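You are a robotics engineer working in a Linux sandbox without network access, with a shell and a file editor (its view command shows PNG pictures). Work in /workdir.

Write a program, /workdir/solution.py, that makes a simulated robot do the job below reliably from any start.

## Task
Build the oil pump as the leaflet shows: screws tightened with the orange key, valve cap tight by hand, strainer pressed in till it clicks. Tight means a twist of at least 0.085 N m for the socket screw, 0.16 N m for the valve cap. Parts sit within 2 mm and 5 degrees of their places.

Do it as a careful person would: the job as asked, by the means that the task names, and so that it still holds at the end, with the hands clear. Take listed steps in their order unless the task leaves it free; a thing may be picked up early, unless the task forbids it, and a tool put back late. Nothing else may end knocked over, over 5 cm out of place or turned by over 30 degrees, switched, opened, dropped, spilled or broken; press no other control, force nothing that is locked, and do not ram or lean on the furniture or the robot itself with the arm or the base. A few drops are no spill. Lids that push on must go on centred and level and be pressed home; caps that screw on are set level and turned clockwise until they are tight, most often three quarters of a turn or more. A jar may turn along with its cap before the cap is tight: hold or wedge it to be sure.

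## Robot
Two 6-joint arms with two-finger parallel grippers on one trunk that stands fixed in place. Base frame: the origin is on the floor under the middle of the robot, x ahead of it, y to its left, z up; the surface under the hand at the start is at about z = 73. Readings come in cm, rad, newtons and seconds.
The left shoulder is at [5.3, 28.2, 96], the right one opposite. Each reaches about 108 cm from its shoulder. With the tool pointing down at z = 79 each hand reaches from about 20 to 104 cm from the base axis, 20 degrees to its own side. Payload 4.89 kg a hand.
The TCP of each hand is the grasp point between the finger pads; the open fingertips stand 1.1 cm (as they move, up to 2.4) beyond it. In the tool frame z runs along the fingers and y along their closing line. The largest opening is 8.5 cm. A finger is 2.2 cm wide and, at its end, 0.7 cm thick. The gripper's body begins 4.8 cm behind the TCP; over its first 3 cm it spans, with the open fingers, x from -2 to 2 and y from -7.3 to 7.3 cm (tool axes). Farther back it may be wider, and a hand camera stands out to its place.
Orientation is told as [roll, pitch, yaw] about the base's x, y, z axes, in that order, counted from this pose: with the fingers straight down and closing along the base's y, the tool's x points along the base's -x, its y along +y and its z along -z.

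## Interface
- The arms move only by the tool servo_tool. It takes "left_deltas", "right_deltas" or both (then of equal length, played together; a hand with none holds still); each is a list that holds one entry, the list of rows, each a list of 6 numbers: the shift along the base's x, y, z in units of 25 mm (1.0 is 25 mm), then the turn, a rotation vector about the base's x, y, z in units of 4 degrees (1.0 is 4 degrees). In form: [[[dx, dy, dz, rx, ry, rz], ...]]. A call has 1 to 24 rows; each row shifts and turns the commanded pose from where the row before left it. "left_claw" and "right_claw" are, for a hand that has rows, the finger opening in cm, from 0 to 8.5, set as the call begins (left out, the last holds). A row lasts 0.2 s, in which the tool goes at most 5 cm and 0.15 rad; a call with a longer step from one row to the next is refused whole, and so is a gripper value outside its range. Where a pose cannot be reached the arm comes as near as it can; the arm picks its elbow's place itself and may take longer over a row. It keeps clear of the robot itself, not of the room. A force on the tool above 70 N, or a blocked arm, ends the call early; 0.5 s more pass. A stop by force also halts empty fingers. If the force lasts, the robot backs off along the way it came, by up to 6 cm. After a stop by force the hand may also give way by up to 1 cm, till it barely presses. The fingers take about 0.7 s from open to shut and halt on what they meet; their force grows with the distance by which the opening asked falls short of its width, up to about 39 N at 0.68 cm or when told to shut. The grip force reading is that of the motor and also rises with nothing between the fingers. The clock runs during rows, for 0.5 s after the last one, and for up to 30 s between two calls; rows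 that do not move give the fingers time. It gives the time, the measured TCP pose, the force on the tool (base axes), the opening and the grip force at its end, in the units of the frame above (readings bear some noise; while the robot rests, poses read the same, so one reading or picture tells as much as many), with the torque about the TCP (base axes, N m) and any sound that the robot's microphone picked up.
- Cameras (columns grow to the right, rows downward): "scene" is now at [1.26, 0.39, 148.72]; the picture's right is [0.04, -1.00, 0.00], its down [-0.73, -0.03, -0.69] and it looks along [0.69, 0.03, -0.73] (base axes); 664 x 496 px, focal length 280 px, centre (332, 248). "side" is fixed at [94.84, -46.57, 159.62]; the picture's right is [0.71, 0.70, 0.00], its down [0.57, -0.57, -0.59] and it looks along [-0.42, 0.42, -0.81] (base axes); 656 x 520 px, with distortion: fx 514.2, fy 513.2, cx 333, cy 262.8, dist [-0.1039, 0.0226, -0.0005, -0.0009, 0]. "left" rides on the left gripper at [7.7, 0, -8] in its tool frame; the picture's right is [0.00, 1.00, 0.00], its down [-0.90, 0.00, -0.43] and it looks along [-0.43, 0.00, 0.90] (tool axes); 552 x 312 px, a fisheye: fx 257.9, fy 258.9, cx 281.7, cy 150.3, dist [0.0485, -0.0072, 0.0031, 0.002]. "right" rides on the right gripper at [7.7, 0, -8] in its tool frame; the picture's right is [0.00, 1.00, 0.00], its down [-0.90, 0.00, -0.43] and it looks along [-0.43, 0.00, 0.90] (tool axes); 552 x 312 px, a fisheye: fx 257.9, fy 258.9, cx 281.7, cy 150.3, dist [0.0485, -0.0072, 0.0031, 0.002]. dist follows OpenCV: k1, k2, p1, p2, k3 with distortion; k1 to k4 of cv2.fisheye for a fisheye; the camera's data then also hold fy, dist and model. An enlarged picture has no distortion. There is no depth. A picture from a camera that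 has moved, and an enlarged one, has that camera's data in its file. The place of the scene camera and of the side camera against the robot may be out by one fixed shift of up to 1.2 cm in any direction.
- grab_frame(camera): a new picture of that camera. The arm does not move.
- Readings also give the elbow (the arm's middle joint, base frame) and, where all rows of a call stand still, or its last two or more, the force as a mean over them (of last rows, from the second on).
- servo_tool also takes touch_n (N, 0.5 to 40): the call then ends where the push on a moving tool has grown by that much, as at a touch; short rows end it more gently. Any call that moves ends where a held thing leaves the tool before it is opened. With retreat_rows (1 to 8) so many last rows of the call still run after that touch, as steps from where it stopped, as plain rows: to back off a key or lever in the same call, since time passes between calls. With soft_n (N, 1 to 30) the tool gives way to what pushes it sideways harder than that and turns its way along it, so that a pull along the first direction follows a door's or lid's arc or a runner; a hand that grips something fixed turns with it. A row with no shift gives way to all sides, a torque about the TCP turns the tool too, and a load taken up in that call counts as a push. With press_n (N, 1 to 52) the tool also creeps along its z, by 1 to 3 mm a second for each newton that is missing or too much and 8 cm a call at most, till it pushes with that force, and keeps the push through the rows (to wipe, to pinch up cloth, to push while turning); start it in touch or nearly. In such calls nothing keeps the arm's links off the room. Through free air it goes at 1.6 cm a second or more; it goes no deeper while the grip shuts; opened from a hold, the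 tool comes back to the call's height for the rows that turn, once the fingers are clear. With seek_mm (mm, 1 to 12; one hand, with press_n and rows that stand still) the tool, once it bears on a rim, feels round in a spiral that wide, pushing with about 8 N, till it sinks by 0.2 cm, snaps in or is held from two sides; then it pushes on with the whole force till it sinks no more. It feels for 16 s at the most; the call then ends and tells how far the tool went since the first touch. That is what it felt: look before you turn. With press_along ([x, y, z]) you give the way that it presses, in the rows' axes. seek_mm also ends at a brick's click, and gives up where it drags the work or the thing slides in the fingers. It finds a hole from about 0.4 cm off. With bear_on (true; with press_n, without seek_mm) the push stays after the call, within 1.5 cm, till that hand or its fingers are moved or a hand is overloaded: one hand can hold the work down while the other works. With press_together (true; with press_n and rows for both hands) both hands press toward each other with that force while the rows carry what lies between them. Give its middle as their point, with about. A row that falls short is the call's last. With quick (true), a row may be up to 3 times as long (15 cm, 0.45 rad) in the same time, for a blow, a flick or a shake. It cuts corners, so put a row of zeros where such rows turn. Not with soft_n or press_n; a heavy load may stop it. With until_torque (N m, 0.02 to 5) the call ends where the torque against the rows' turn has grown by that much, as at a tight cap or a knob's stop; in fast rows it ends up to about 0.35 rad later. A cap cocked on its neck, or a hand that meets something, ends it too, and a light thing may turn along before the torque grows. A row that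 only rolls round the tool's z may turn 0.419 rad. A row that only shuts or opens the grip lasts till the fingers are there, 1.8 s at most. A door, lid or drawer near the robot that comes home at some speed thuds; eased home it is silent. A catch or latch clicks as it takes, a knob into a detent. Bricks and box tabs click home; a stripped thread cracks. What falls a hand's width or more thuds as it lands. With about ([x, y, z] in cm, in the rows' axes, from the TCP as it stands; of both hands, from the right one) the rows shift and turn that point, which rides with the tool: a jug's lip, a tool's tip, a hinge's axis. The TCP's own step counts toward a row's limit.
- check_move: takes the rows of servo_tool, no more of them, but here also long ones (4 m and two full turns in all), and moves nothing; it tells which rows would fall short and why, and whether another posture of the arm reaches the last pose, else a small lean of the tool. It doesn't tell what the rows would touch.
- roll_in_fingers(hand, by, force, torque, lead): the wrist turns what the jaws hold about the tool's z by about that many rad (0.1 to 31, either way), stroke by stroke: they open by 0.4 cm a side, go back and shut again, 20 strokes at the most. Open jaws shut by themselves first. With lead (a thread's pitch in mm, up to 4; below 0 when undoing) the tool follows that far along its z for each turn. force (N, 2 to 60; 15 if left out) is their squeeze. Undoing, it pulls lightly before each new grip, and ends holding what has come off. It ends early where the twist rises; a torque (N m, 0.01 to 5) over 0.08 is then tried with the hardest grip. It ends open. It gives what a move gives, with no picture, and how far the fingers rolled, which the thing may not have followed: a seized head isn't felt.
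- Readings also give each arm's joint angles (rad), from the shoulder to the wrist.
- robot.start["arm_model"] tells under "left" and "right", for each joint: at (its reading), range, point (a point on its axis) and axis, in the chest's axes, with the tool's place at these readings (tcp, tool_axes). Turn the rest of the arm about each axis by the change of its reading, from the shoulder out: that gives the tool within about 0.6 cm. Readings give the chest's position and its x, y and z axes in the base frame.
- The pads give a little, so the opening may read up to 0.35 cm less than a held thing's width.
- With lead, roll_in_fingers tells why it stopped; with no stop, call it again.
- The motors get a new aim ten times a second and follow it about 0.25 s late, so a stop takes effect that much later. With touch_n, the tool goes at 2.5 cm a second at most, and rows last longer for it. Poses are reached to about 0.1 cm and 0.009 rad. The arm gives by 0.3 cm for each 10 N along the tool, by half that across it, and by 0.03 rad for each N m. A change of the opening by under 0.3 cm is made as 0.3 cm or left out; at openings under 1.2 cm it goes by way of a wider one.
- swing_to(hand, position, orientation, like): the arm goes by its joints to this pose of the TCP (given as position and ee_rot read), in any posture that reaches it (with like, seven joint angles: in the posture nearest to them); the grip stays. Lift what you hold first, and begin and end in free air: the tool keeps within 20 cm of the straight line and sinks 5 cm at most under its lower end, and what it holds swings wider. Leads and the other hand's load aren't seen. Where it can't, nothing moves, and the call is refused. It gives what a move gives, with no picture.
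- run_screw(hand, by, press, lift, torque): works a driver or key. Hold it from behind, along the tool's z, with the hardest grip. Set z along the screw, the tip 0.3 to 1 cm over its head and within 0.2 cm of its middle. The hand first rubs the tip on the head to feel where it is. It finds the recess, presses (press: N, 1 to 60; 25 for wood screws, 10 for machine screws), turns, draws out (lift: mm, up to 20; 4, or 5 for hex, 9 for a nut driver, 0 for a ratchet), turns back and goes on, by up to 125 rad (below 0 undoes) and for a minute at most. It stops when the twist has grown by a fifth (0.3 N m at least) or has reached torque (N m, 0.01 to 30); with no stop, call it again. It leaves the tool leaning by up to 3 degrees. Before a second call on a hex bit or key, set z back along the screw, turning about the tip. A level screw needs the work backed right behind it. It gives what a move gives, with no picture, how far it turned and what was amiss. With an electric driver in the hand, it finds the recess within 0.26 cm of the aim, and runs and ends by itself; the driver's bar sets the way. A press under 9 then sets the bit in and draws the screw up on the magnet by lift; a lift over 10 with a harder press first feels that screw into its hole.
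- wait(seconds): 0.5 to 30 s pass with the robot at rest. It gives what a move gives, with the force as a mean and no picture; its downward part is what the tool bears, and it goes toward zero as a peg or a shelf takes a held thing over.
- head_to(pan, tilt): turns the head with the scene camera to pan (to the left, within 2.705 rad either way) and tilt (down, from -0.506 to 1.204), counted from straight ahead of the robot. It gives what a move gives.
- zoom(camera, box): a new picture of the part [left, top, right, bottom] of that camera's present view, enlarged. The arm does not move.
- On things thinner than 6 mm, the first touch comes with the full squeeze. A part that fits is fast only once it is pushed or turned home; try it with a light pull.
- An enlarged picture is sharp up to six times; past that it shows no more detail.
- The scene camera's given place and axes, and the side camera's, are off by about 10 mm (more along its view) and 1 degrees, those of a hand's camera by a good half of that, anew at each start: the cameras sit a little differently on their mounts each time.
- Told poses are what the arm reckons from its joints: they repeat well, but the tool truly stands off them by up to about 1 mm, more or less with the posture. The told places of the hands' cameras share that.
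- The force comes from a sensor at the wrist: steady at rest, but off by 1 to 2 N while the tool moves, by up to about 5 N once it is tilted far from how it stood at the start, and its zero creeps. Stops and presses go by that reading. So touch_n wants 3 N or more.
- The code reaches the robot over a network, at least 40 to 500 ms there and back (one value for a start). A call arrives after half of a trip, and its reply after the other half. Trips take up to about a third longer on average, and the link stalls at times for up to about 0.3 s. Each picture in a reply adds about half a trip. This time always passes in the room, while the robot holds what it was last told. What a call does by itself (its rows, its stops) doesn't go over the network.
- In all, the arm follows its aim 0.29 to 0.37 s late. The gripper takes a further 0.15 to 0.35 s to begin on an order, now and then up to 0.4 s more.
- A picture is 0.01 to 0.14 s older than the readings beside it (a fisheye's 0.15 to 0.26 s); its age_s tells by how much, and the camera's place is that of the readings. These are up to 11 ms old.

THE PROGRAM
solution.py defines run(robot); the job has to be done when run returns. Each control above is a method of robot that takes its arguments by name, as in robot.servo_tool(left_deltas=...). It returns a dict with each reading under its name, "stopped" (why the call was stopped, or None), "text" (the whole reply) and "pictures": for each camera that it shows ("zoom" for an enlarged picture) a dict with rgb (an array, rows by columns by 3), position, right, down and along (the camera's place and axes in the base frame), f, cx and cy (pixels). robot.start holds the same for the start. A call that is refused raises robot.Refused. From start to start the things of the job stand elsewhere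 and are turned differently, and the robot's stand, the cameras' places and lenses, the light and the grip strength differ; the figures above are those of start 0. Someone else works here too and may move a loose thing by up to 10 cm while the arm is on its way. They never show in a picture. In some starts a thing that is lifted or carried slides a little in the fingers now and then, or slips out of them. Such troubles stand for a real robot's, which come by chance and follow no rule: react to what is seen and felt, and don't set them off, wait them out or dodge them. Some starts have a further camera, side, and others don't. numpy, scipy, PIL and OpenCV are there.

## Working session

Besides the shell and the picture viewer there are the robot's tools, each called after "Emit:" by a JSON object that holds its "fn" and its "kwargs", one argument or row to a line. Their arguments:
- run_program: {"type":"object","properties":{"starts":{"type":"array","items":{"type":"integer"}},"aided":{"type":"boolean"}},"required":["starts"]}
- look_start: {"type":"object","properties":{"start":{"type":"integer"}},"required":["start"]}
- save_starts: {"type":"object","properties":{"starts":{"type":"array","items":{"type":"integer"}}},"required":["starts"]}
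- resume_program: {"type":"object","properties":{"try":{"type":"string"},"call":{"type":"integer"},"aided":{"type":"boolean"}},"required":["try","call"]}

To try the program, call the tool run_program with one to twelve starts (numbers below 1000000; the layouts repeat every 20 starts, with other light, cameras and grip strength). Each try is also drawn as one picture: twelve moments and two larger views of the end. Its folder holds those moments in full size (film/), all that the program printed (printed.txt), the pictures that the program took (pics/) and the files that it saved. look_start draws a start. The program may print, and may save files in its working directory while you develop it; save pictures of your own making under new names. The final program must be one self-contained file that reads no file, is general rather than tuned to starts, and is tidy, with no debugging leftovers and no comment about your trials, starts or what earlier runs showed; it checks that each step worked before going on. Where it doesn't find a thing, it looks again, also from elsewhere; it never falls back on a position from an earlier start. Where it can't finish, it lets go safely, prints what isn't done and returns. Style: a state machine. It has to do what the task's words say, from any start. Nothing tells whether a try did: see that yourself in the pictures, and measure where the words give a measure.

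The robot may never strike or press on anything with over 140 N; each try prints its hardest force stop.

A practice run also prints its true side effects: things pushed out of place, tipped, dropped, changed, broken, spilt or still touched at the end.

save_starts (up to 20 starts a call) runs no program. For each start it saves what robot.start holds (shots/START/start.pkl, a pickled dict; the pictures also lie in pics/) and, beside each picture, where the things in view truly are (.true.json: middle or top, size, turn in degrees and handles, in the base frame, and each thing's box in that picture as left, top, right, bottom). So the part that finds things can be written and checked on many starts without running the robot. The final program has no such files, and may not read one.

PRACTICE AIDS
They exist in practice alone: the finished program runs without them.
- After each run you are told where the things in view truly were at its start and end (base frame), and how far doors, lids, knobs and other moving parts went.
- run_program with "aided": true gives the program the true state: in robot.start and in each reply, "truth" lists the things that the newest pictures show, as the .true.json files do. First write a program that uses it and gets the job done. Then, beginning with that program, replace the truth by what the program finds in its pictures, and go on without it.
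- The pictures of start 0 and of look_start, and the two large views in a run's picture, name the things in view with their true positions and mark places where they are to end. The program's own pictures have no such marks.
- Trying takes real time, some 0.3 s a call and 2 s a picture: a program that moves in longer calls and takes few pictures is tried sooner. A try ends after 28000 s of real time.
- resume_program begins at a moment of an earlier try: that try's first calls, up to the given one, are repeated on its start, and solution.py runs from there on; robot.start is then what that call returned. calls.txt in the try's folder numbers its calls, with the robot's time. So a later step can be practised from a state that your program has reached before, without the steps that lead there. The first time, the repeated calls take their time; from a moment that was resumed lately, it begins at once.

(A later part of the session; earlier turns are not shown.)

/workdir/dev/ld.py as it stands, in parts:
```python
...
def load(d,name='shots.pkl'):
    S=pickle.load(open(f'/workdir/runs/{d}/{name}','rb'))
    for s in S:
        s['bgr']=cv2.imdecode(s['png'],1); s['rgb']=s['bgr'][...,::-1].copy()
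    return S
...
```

View /workdir/v/a.png

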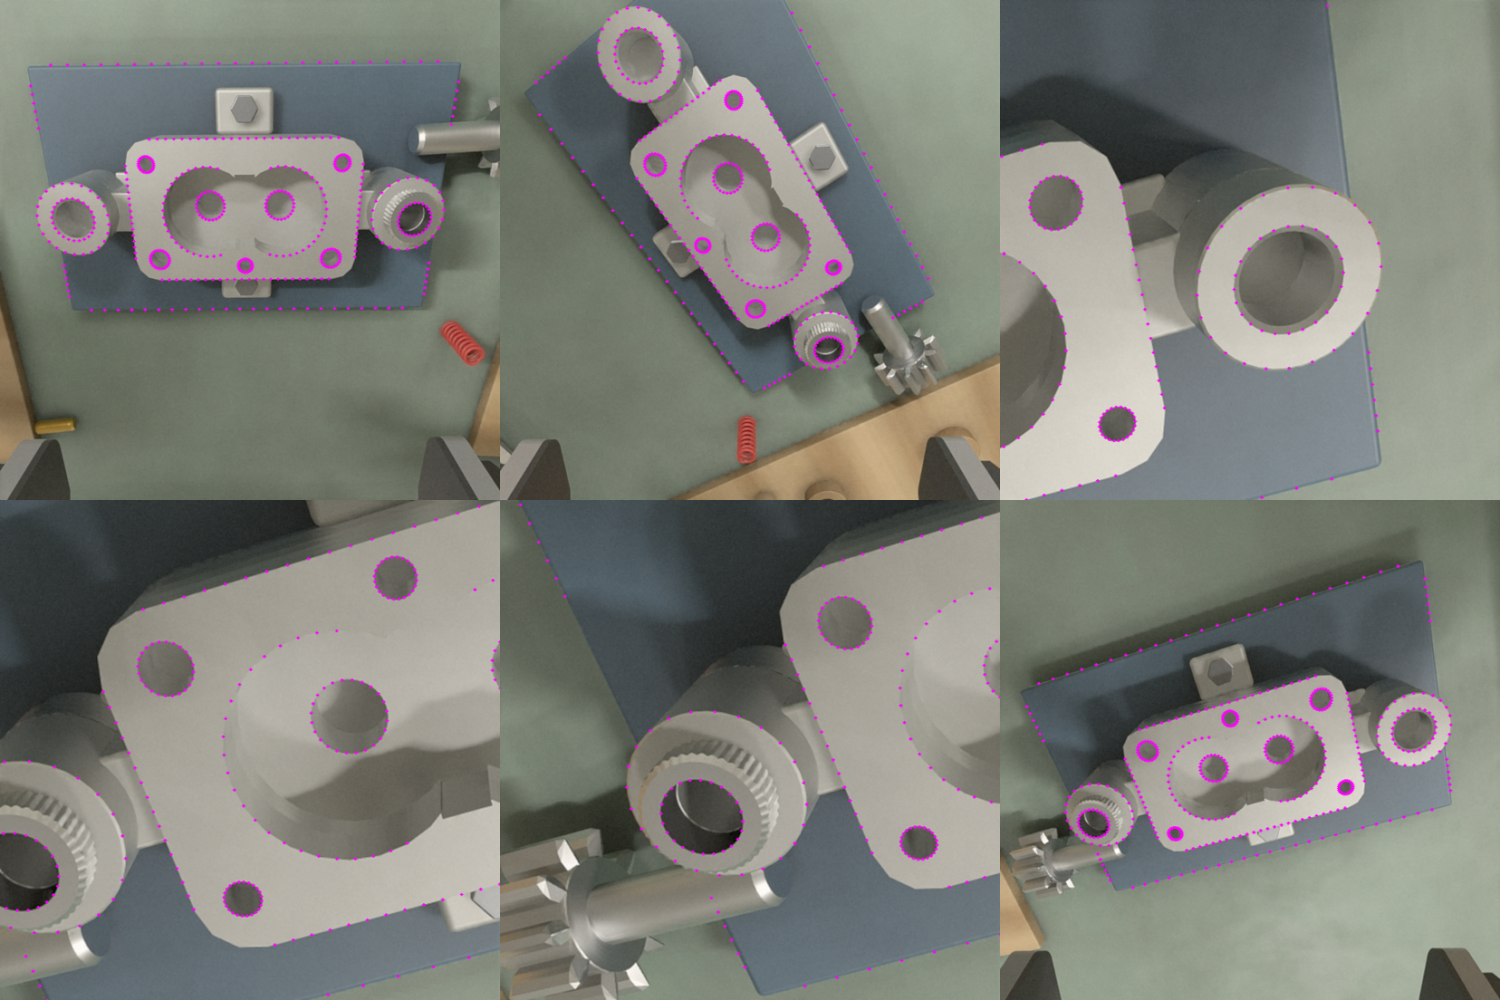

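```bash
mkdir -p /workdir/src; cd /workdir/src; cat > a_geometry.py <<'E'
"""Builds the oil pump of the leaflet with two arms and their hand cameras.

Lengths are in cm, angles in rad, forces in N. A pose is a 4 x 4 matrix in the
base frame. Each part's own z axis points the way that is up in the finished
pump, and its origin lies in the middle of its lower end.
"""
import itertools

import cv2
import numpy as np
from numpy.lib.stride_tricks import sliding_window_view
from scipy import ndimage
from scipy.spatial.transform import Rotation

X, Y, Z = np.eye(3)


class Setback(Exception):
    """A step did not work out; the message says how."""


# ------------------------------------------------------------------ geometry

def unit(v):
    v = np.asarray(v, float)
    return v / np.maximum(np.linalg.norm(v, axis=-1, keepdims=True), 1e-12)


def rot(vector):
    return Rotation.from_rotvec(vector).as_matrix()


def rotvec(matrix):
    return Rotation.from_matrix(matrix).as_rotvec()


def pose(axes=None, origin=(0, 0, 0)):
    T = np.eye(4)
    if axes is not None:
        T[:3, :3] = axes
    T[:3, 3] = origin
    return T


def shift(x=0.0, y=0.0, z=0.0):
    return pose(origin=(x, y, z))


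def inv(T):
    return pose(T[:3, :3].T, -T[:3, :3].T @ T[:3, 3])


def apply(T, points):
    return np.asarray(points, float) @ T[:3, :3].T + T[:3, 3]


def moved(T, by):
    return shift(*by) @ T


def turned(T, vector, about):
    """The pose T after a turn by the rotation vector about a point."""
    R = rot(vector)
    return pose(R, about - R @ about) @ T


def frame(z, x=X):
    """Axes with this z, and an x as near as can be to the given one."""
    z = unit(z)
    y = np.cross(z, x)
    y = unit(y if np.linalg.norm(y) > 1e-6 else np.cross(z, np.roll(x, 1)))
    return np.column_stack([np.cross(y, z), y, z])


def bearing(azimuth, tilt=np.pi / 2):
    """The direction that leans from the vertical by tilt, toward the azimuth."""
    return np.array([np.cos(azimuth) * np.sin(tilt), np.sin(azimuth) * np.sin(tilt), np.cos(tilt)])


def angle(a, b):
    return float(np.arccos(np.clip(unit(a) @ unit(b), -1, 1)))


def heading(T):
    return float(np.arctan2(T[1, 0], T[0, 0]))


def spread(low, high, step):
    """The middles of equal pieces, at most step long, between low and high."""
    count = max(1, int(np.ceil((high - low) / step - 1e-9)))
    return low + (high - low) * (np.arange(count) + 0.5) / count


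def grid(*axes):
    return np.stack(np.meshgrid(*axes, indexing='ij'), -1)


def arc(x, y, z, radius, step, first=0.0, last=2 * np.pi):
    """Points and tangents along a level circle."""
    a = spread(first, last, min(step / radius, 0.4))
    points = np.column_stack([x + radius * np.cos(a), y + radius * np.sin(a), np.full(len(a), z)])
    return points, np.column_stack([-np.sin(a), np.cos(a), 0 * a])


def segment(start, end, step):
    """Points and tangents along a straight edge."""
    start, way = np.asarray(start, float), np.subtract(end, start)
    length = np.linalg.norm(way)
    points = start + spread(0, length, step)[:, None] * way / length
    return points, np.tile(way / length, (len(points), 1))


def joined(pieces):
    return tuple(np.concatenate(column) for column in zip(*pieces))


class Post:
    """An upright cylinder with bevelled ends."""

    def __init__(self, radius, z0, z1, stuff=None, bevel=(0.0, 0.0), at=(0.0, 0.0), edged=True):
        self.radius, self.z0, self.z1, self.stuff = radius, z0, z1, stuff
        self.bevel, self.at, self.edged = bevel, np.array(at, float), edged
        self.low = np.array([at[0] - radius, at[1] - radius, z0])
        self.high = np.array([at[0] + radius, at[1] + radius, z1])

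    def distance(self, p):
        side = np.hypot(p[..., 0] - self.at[0], p[..., 1] - self.at[1]) - self.radius
        below, above = self.z0 - p[..., 2], p[..., 2] - self.z1
        end = np.maximum(below, above)
        d = np.where((side > 0) & (end > 0), np.hypot(side, end), np.maximum(side, end))
        if any(self.bevel):
            cut = np.maximum(below + self.bevel[0], above + self.bevel[1]) + side
            d = np.maximum(d, cut * 0.7071)
        return d

    def edges(self, step):
        rims = {(self.z0, self.radius - self.bevel[0]), (self.z0 + self.bevel[0], self.radius),
                (self.z1, self.radius - self.bevel[1]), (self.z1 - self.bevel[1], self.radius)}
        return [arc(*self.at, z, r, step) for z, r in sorted(rims)]

    def flanks(self, eye, step):
        """The two lines along which the eye grazes the cylinder."""
        way = eye[:2] - self.at
        far = np.linalg.norm(way)
        if far < 1.05 * self.radius or far < 0.12 * abs(eye[2] - self.z1):
            return []
        lines = []
        for sign in (-1, 1):
            a = np.arctan2(way[1], way[0]) + sign * np.arccos(self.radius / far)
            x, y = self.at + self.radius * np.array([np.cos(a), np.sin(a)])
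            lines.append(segment((x, y, self.z0 + self.bevel[0]), (x, y, self.z1 - self.bevel[1]), step))
        return lines

    def surface(self, step):
        inner = self.radius - max(self.bevel)
        rings = [(z, self.radius) for z in spread(self.z0 + self.bevel[0], self.z1 - self.bevel[1], step)]
        rings += [(z, r) for z in (self.z0, self.z1) for r in spread(0, inner, step)]
        return np.concatenate([arc(*self.at, z, r, step)[0] for z, r in rings])


class Block:
    """A box along the axes; its upright edges may be rounded."""

    def __init__(self, xs, ys, zs, stuff=None, corner=0.0, edged=True):
        self.low, self.high = np.array([xs, ys, zs], float).T
        self.stuff, self.corner, self.edged = stuff, corner, edged

    def distance(self, p):
        q = np.abs(p - (self.low + self.high) / 2) - (self.high - self.low) / 2
        a, b, end = q[..., 0] + self.corner, q[..., 1] + self.corner, q[..., 2]
        side = np.where((a > 0) & (b > 0), np.hypot(a, b), np.maximum(a, b)) - self.corner
        return np.where((side > 0) & (end > 0), np.hypot(side, end), np.maximum(side, end))

    def edges(self, step):
        (x0, y0, z0), (x1, y1, z1), c = self.low, self.high, self.corner
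        lines = [segment((x0 + c, y, z), (x1 - c, y, z), step) for y in (y0, y1) for z in (z0, z1)]
        lines += [segment((x, y0 + c, z), (x, y1 - c, z), step) for x in (x0, x1) for z in (z0, z1)]
        if not c:
            lines += [segment((x, y, z0), (x, y, z1), step) for x in (x0, x1) for y in (y0, y1)]
        return lines

    def flanks(self, eye, step):
        return []

    def surface(self, step):
        counts = np.ceil((self.high - self.low) / step).astype(int) + 1
        points = grid(*map(np.linspace, self.low, self.high, counts)).reshape(-1, 3)
        return points[np.abs(self.distance(points)) < 1e-6]


class Shape:
    """A rigid thing made of posts and blocks; marks are further edges on it, such as holes."""

    def __init__(self, solids, marks=(), step=0.2):
        self.solids, self.step = solids, step
        self.low = np.min([s.low for s in solids], 0)
        self.high = np.max([s.high for s in solids], 0)
        self.middle = (self.low + self.high) / 2
        self.reach = float(np.linalg.norm(self.high - self.low) / 2)
        self.marks = list(marks)
        self._edges, self._surface = None, {}

    def distance(self, points):
        return np.minimum.reduce([s.distance(points) for s in self.solids])

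    def surface(self, step):
        """Points on the outside, and the stuff that each is made of."""
        if step not in self._surface:
            patches = [s.surface(step) for s in self.solids]
            points = np.concatenate(patches)
            stuff = np.concatenate([np.full(len(p), s.stuff or '') for p, s in zip(patches, self.solids)])
            outside = self.distance(points) > -1e-3
            self._surface[step] = points[outside], stuff[outside]
        return self._surface[step]

    def hides(self, points, eye, margin=-0.012):
        """Which points lie behind this shape, seen from the eye."""
        way = unit(eye - points)
        with np.errstate(divide='ignore', invalid='ignore'):
            a, b = (self.low - 0.3 - points) / way, (self.high + 0.3 - points) / way
        enter = np.maximum(np.nanmax(np.minimum(a, b), 1), 0.03)
        leave = np.minimum(np.nanmin(np.maximum(a, b), 1), np.linalg.norm(eye - points, axis=1) - 2.5)
        hidden, crossing = np.zeros(len(points), bool), leave > enter
        if crossing.any():
            t = enter[crossing, None] + (leave - enter)[crossing, None] * np.linspace(0, 1, 26) ** 1.6
            samples = points[crossing, None] + t[..., None] * way[crossing, None]
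            hidden[crossing] = self.distance(samples).min(1) < margin
        return hidden

    def outline(self, eye):
        """Points and tangents of the edges that the eye sees."""
        edged = [s for s in self.solids if s.edged]
        if self._edges is None:
            self._edges = joined([e for s in edged for e in s.edges(self.step)] + self.marks)
        points, tangents = joined([self._edges] + [f for s in edged for f in s.flanks(eye, self.step)])
        seen = ~self.hides(points, eye)
        return points[seen], tangents[seen]


class Body:
    """A shape at a pose."""

    def __init__(self, shape, T, name=''):
        self.shape, self.T, self.name = shape, T, name

    @property
    def middle(self):
        return apply(self.T, self.shape.middle)

    @property
    def axis(self):
        return self.T[:3, 2]

    def at(self, T):
        return Body(self.shape, T, self.name)

    def distance(self, points):
        return self.shape.distance(apply(inv(self.T), points))

    def hides(self, points, eye, margin):
        back = inv(self.T)
        return self.shape.hides(apply(back, points), apply(back, eye), margin)
E
cat > d_arm.py <<'E'


# ---------------------------------------------------------------------- arms

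HAND_DOWN = np.diag([-1.0, 1.0, -1.0])
CAMERA_MOUNT = pose(frame((-0.43, 0, 0.903), Y), (7.7, 0, -8.0))
FULL_OPEN = 8.5
PAD_HALF_WIDTH = 1.1
SPIN_LIMIT = 2.98


def fingertip(opening):
    """How far the fingertips stand beyond the TCP."""
    return np.sqrt(5.71 ** 2 - (opening / 2 - 0.5) ** 2) - 3.27


_hands = {}


def hand_shape(opening):
    """The gripper with its camera, in the tool frame."""
    key = round(opening * 20)
    if key not in _hands:
        half, tip = key / 40, fingertip(key / 20)
        solids = [Post(4.0, -24.0, -7.8), Block((-2.0, 2.0), (-4.2, 4.2), (-7.8, -4.8)),
                  Block((3.5, 9.8), (-2.3, 2.3), (-11.0, -6.6))]
        for inner, outer, wide, z0, z1 in ((0.0, 0.75, 1.1, tip - 1.9, tip),
                                           (0.0, 1.3, 1.1, tip - 3.75, tip - 1.9),
                                           (0.0, 3.1, 1.95, tip - 6.0, tip - 3.75),
                                           (-1.0, 5.6 - 0.6 * half, 1.95, -9.5, tip - 6.0)):
            for sign in (-1, 1):
                solids.append(Block((-wide, wide), sorted((sign * (half + inner), sign * (half + outer))), (z0, z1)))
        _hands[key] = Shape(solids)
    return _hands[key]


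class Link:
    """The connection to the robot; keeps the newest readings."""

    def __init__(self, robot):
        self.robot, self.readings = robot, dict(robot.start)

    def call(self, control, **arguments):
        try:
            reply = getattr(self.robot, control)(**arguments)
        except self.robot.Refused as refusal:
            raise Setback(f'{control} was refused: {refusal}') from refusal
        self.readings.update(reply)
        return reply

    def play(self, paths, claws=None, rest=0, **options):
        """Leads arms through their lists of tool poses, one pose a row; returns the last reply."""
        rows = {}
        for arm, path in paths.items():
            poses = [arm.pose] + list(path)
            rows[arm] = [[*((b[:3, 3] - a[:3, 3]) / 2.5), *(np.degrees(rotvec(b[:3, :3] @ a[:3, :3].T)) / 4)]
                         for a, b in zip(poses, poses[1:])]
        count = max(map(len, rows.values())) + rest
        for first in range(0, count, 24):
            arguments = dict(options)
            for arm, steps in rows.items():
                padded = steps + [[0.0] * 6] * (count - len(steps))
                arguments[arm.side + '_deltas'] = [np.array(padded[first:first + 24]).tolist()]
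                if first == 0 and (claws or {}).get(arm) is not None:
                    arguments[arm.side + '_claw'] = float(np.clip(claws[arm], 0, FULL_OPEN))
            reply = self.call('servo_tool', **arguments)
            if reply['stopped']:
                break
        return reply


class Arm:
    """One arm: its readings, its kinematics and its camera."""

    def __init__(self, link, side):
        self.link, self.side = link, side
        self.sign = 1 if side == 'left' else -1
        self.mount_error = np.eye(4)
        self.white = np.ones(3)
        self.load = None
        model = link.readings['arm_model'][side]
        point, across, tool = np.array(model['point']), np.array(model['axis'][1]), np.array(model['tool_axes'])[:, 2]
        flat = point - np.outer((point - point[0]) @ across, across)
        self.shoulder = point[0] + link.readings['chest position']
        self.upper_arm = np.linalg.norm(flat[3] - flat[1])
        self.forearm = np.linalg.norm(flat[4] - flat[3])
        self.side_offset = (point[5] - point[0]) @ across
        self.hand_length = (model['tcp'] - point[5]) @ tool
        self.wrist_length = np.linalg.norm(model['tcp'] - self.hand_length * tool - point[5])

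    def reading(self, name):
        return np.array(self.link.readings[f'{self.side}_{name}'])

    @property
    def pose(self):
        return pose(Rotation.from_euler('xyz', self.reading('ee_rot')).as_matrix() @ HAND_DOWN, self.reading('position'))

    @property
    def opening(self):
        return float(self.reading('width'))

    @property
    def camera(self):
        """The camera's pose in the tool frame."""
        return CAMERA_MOUNT @ self.mount_error

    def wrist(self, position, along):
        """The wrist's centre, the normal of the arm's plane and the axis of the middle wrist joint."""
        centre = position - self.hand_length * along
        out = centre - self.shoulder
        pan = np.arctan2(out[1], out[0]) - np.arcsin(np.clip(self.side_offset / np.hypot(*out[:2]), -1, 1))
        across = bearing(pan + np.pi / 2)
        return centre, across, unit(np.cross(along, across))

    def spin(self, T):
        """The angle of the last joint at this tool pose."""
        forward = self.wrist(T[:3, 3], T[:3, 2])[2]
        return float(np.arctan2(T[:3, 1] @ -forward, T[:3, 0] @ -forward) * -1)

    def posed(self, position, along=-Z, spin=0.0):
        """The tool pose with the fingers along a direction and the last joint at an angle."""
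        position, along = np.asarray(position, float), unit(along)
        return pose(frame(along, -self.wrist(position, along)[2]) @ rot(-spin * Z), position)

    def links(self, T):
        """Balls (centres, radii) that enclose the forearm and wrist, or None where T is out of reach."""
        centre, across, forward = self.wrist(T[:3, 3], T[:3, 2])
        inner = centre - self.wrist_length * forward
        outer = inner - self.side_offset * across
        span = outer - self.shoulder
        far = np.linalg.norm(span)
        ahead = np.cross(across, Z)
        if (not 22 < far < 0.97 * (self.upper_arm + self.forearm) or span @ ahead < 12 or forward @ ahead < -0.3
                or abs(T[:3, 2] @ across) > 0.93 or abs(self.spin(T)) > SPIN_LIMIT):
            return None
        run = (self.upper_arm ** 2 - self.forearm ** 2 + far ** 2) / (2 * far)
        elbow = self.shoulder + (run * span + np.sqrt(self.upper_arm ** 2 - run ** 2) * np.cross(span, across)) / far
        centres = np.concatenate([np.linspace(elbow, outer, 8), np.linspace(outer, inner, 4)[1:],
                                  np.linspace(inner, centre, 4)[1:], [centre - 2 * T[:3, 2]]])
        return centres, np.full(len(centres), 6.0)

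    def between(self, start, goal, stride=4.2, turn=0.135):
        """Tool poses, a row apart, that lead straight from start to goal without overrunning the last joint."""
        spins = self.spin(start), self.spin(goal)
        swing = angle(start[:3, 2], goal[:3, 2]) + abs(spins[1] - spins[0])
        count = int(max(1, np.linalg.norm(goal[:3, 3] - start[:3, 3]) / stride + 0.999, 0.7 * swing / turn))
        while True:
            path = [self.posed((1 - t) * start[:3, 3] + t * goal[:3, 3], (1 - t) * start[:3, 2] + t * goal[:3, 2],
                               (1 - t) * spins[0] + t * spins[1]) for t in np.arange(1, count + 1) / count]
            largest = max(np.linalg.norm(rotvec(b[:3, :3] @ a[:3, :3].T)) for a, b in zip([start] + path, path))
            if largest <= turn * 1.05 or count > 90:
                return path
            count = int(count * largest / turn) + 1

    def grip(self, opening, rows=1):
        self.link.play({self: []}, {self: opening}, rest=rows)
        return self.opening

    def picture(self, reply, name):
        picture = reply['pictures'][name]
        told = pose(frame(picture['along'], picture['right']), picture['position'])
        return View(picture['rgb'], told @ self.mount_error, picture['f'], (picture['cx'], picture['cy']),
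                    self.white, picture.get('dist'), Body(hand_shape(self.opening), self.pose))

    def wide_view(self):
        return self.picture(self.link.call('grab_frame', camera=self.side), self.side)

    def close_view(self, point, radius):
        """An enlarged picture of what lies within the radius of a point."""
        lens = self.link.robot.start['pictures'][self.side]
        whole = View(lens['rgb'], self.pose @ self.camera, lens['f'], (lens['cx'], lens['cy']), self.white, lens['dist'])
        half = float(np.clip(lens['f'] * radius / np.linalg.norm(point - whole.eye), 46, 150))
        height, width = lens['rgb'].shape[:2]
        u, v = np.clip(whole.project(point), half, (width - half, height - half))
        box = [int(u - half), int(v - half), int(u + half), int(v + half)]
        return self.picture(self.link.call('zoom', camera=self.side, box=box), 'zoom')
E
cat > c_vision.py <<'E'


# -------------------------------------------------------------------- vision

class View:
    """A picture with the pose and lens of its camera; hand is the gripper that may block it."""

    def __init__(self, rgb, T, f, centre, white, fisheye=None, hand=None):
        self.rgb, self.T, self.f, self.centre = rgb, T, f, np.asarray(centre, float)
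        self.white, self.fisheye, self.hand = white, fisheye, hand
        self._tones = None

    @property
    def eye(self):
        return self.T[:3, 3]

    def project(self, points):
        c = apply(inv(self.T), points)
        if self.fisheye is None:
            flat = c[..., :2] / np.maximum(c[..., 2:], 1e-3)
        else:
            off = np.maximum(np.hypot(c[..., 0], c[..., 1]), 1e-9)
            a = np.arctan2(off, c[..., 2])
            flat = c[..., :2] * (a * np.polyval([*self.fisheye[::-1], 1], a * a) / off)[..., None]
        return flat * self.f + self.centre - 0.5
E
cd /workdir; cat > dev/tail_log.py <<'E'


# ---- development only
import pickle as _pk, time as _time
_SHOTS=[]; _TAG=['']
_pic=Arm.picture
def _picture(self,reply,name):
    p=reply['pictures'][name]
    d={k:v for k,v in p.items() if k!='rgb'}
    d.update(png=cv2.imencode('.png',p['rgb'][...,::-1])[1],tag=_TAG[0],side=self.side,pose=self.pose,opening=self.opening,
             q=self.reading('joint angles'),truth=reply.get('truth'),mount_error=self.mount_error.copy(),clock=self.link.readings['clock'],
             readings={k:v for k,v in self.link.readings.items() if k.startswith(('left_','right_'))})
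    _SHOTS.append(d)
    return _pic(self,reply,name)
Arm.picture=_picture
def _save(): _pk.dump(_SHOTS,open('shots.pkl','wb'))
E
cat > dev/e2.py <<'E'
def run(robot):
    link=Link(robot); L,R=Arm(link,'left'),Arm(link,'right')
    truth=robot.start['truth']
    def th(n): return [t for t in truth if n in t['name'] and 'board' not in t['name']]
    def go(goals,claws=None):
        r=link.play({a:a.between(a.pose,T) for a,T in goals.items()},claws,rest=1)
        if r['stopped']: print(_TAG,r['stopped'])
    def tool(p,yaw=0.,pitch=0.,roll=0.): return pose(rot(yaw*Z)@rot(pitch*Y)@rot(roll*X)@HAND_DOWN,p)
    def cam(T_axes,eye): return pose(T_axes[:3,:3],eye-T_axes[:3,:3]@CAMERA_MOUNT[:3,3])
    def looking(X_,dist,T,off=0.2):
        d=T[:3,:3]@CAMERA_MOUNT[:3,:3]@[0,-np.sin(off),np.cos(off)]
        return cam(T,X_-dist*d)
    try:
        _TAG[0]='overview'
        go({L:tool((56,22,110),0,.2),R:tool((56,-22,110),0,.2)})
        L.wide_view(); R.wide_view()
        P=np.array(th('oil pump')[0]['centre']); P[2]=77.6
        key=np.array(th('key')[0]['centre']); o=key-[75,-29,79]
        mid={L:np.array([71,29,74.])+o,R:np.array([71,-22,74.])+o}
        _TAG[0]='survey'
        for dx,dy in ((0,3),(-16,-6)):
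            go({a:cam(tool((0,0,0),0,.25 if dx==0 else 0),mid[a]+[dx,a.sign*dy,42]) for a in (L,R)})
            for a in (L,R):
                a.wide_view()
                for k in (-1,1): a.close_view(mid[a]+[0,12*k,0],18)
        park={a:a.posed((42,a.sign*36,100)) for a in (L,R)}
        for a,b in ((L,R),(R,L)):
            _TAG[0]='calib'
            go({b:park[b]})
            for i,(yaw,pitch,roll,dist) in enumerate(((0,.2,0,32),(0,.1,0,22),(-1.1,0,0,21),(1.1,0,0,21),(0,-.3,0,24),(0,.4,0,21),(0,0,.35*a.sign*-1,22))):
                go({a:looking(P,dist,tool((0,0,0),yaw,pitch,roll))}); a.close_view(P,12 if i==0 else 9)
            for name in (('long','short','plunger','spring','valve cap','strainer') if a is L else ('cover','pin','screw','key')):
                for t in th(name):
                    _TAG[0]=name; c=np.array(t['centre'])
                    for off in ((-1,0,22.5),(-12,-8*a.sign,22.5),(-12,5*a.sign,22.5)):
                        eye=c+off; eye[2]=max(eye[2],97); eye[1]=min(eye[1],43+o[1])
                        go({a:cam(tool((0,0,0)),eye)}); a.close_view(c,6.5 if name in('cover','key') else 4.2)
                        _SHOTS[-1]['thing']=t
        _TAG[0]='fingers'
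        go({a:tool((40+o[0],a.sign*20,92)) for a in (L,R)})
        for w in (8.5,3.0,1.0):
            link.play({L:[],R:[]},{L:w,R:w},rest=4)
            for a in (L,R): a.close_view(apply(a.pose,(0,0,1)),w/2+2.2)
        _TAG[0]='hand'
        for ya in (0,1.57):
            go({L:tool((45,5,95),ya),R:pose(frame((0,.7,-.7),-Z*-1),(45,-17,92))},{R:8.5})
            R.close_view(apply(L.pose,(0,0,-5)),13)
    finally:
        _save()
E
cat src/a_geometry.py src/c_vision.py src/d_arm.py dev/tail_log.py dev/e2.py > solution.py
python3 - <<'E'
import pickle
exec(open('/workdir/solution.py').read())
st=pickle.load(open('/workdir/shots/0/start.pkl','rb'))
class Rb: start=st
l=Link(Rb); 
for s in('left','right'):
    a=Arm(l,s); print(a.upper_arm,a.forearm,a.side_offset,a.hand_length,a.wrist_length,a.spin(a.pose),a.reading('joint angles')[-1],a.links(a.pose)[0][[0,7]],a.reading('elbow'))
    T=a.posed((50,20,90),(0.2,.3,-1),1.2); print(a.spin(T), heading(a.posed((50,a.sign*29,90),-Z,1.2)@pose(HAND_DOWN)))
    p=st['pictures'][s]; print((inv(a.pose)@pose(frame(p['along'],p['right']),p['position'])).round(3))
print(CAMERA_MOUNT.round(3))
E
```

```text
42.497697003523896 39.193160102864034 -13.397596000000002 24.1524 10.130806036623342 -0.05235473388702476 0.054 [[ 20.20119815  41.26429266 136.05832062]
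 [ 57.2197665   39.39864295 123.32063059]] [ 20.3   40.59 136.  ]
-1.2000000000000002 1.2095042850567388
[[ 0.000e+00 -9.030e-01 -4.290e-01  7.708e+00]
 [ 1.000e+00 -1.000e-03  2.000e-03 -2.100e-02]
 [-3.000e-03 -4.290e-01  9.030e-01 -8.091e+00]
 [ 0.000e+00  0.000e+00  0.000e+00  1.000e+00]]
42.49558857239936 39.19227089648223 13.398042 24.228875 9.960572152534699 -0.07940108777176098 -0.08 [[ 10.34722844 -42.36590258 138.2812314 ]
 [ 46.66658355 -45.25578032 123.83868491]] [ 10.3  -41.6  138.31]
-1.2000000000000002 1.1913970801643246
[[ 0.000e+00 -9.020e-01 -4.310e-01  7.776e+00]
 [ 1.000e+00 -1.000e-03  1.000e-03 -3.000e-02]
 [-1.000e-03 -4.310e-01  9.020e-01 -7.924e+00]
 [ 0.000e+00  0.000e+00  0.000e+00  1.000e+00]]
[[ 0.    -0.903 -0.43   7.7  ]
 [ 1.     0.     0.     0.   ]
 [ 0.    -0.43   0.903 -8.   ]
 [ 0.     0.     0.     1.   ]]
```

```bash
cd /workdir; python3 - <<'E'
import re
p='src/d_arm.py'; s=open(p).read()
s=s.replace("T[:3, 0] @ -forward) * -1)","T[:3, 0] @ -forward))")
open(p,'w').write(s)
E
cat src/a_geometry.py src/c_vision.py src/d_arm.py dev/tail_log.py dev/e2.py > solution.py
```

```text
(no output)
```

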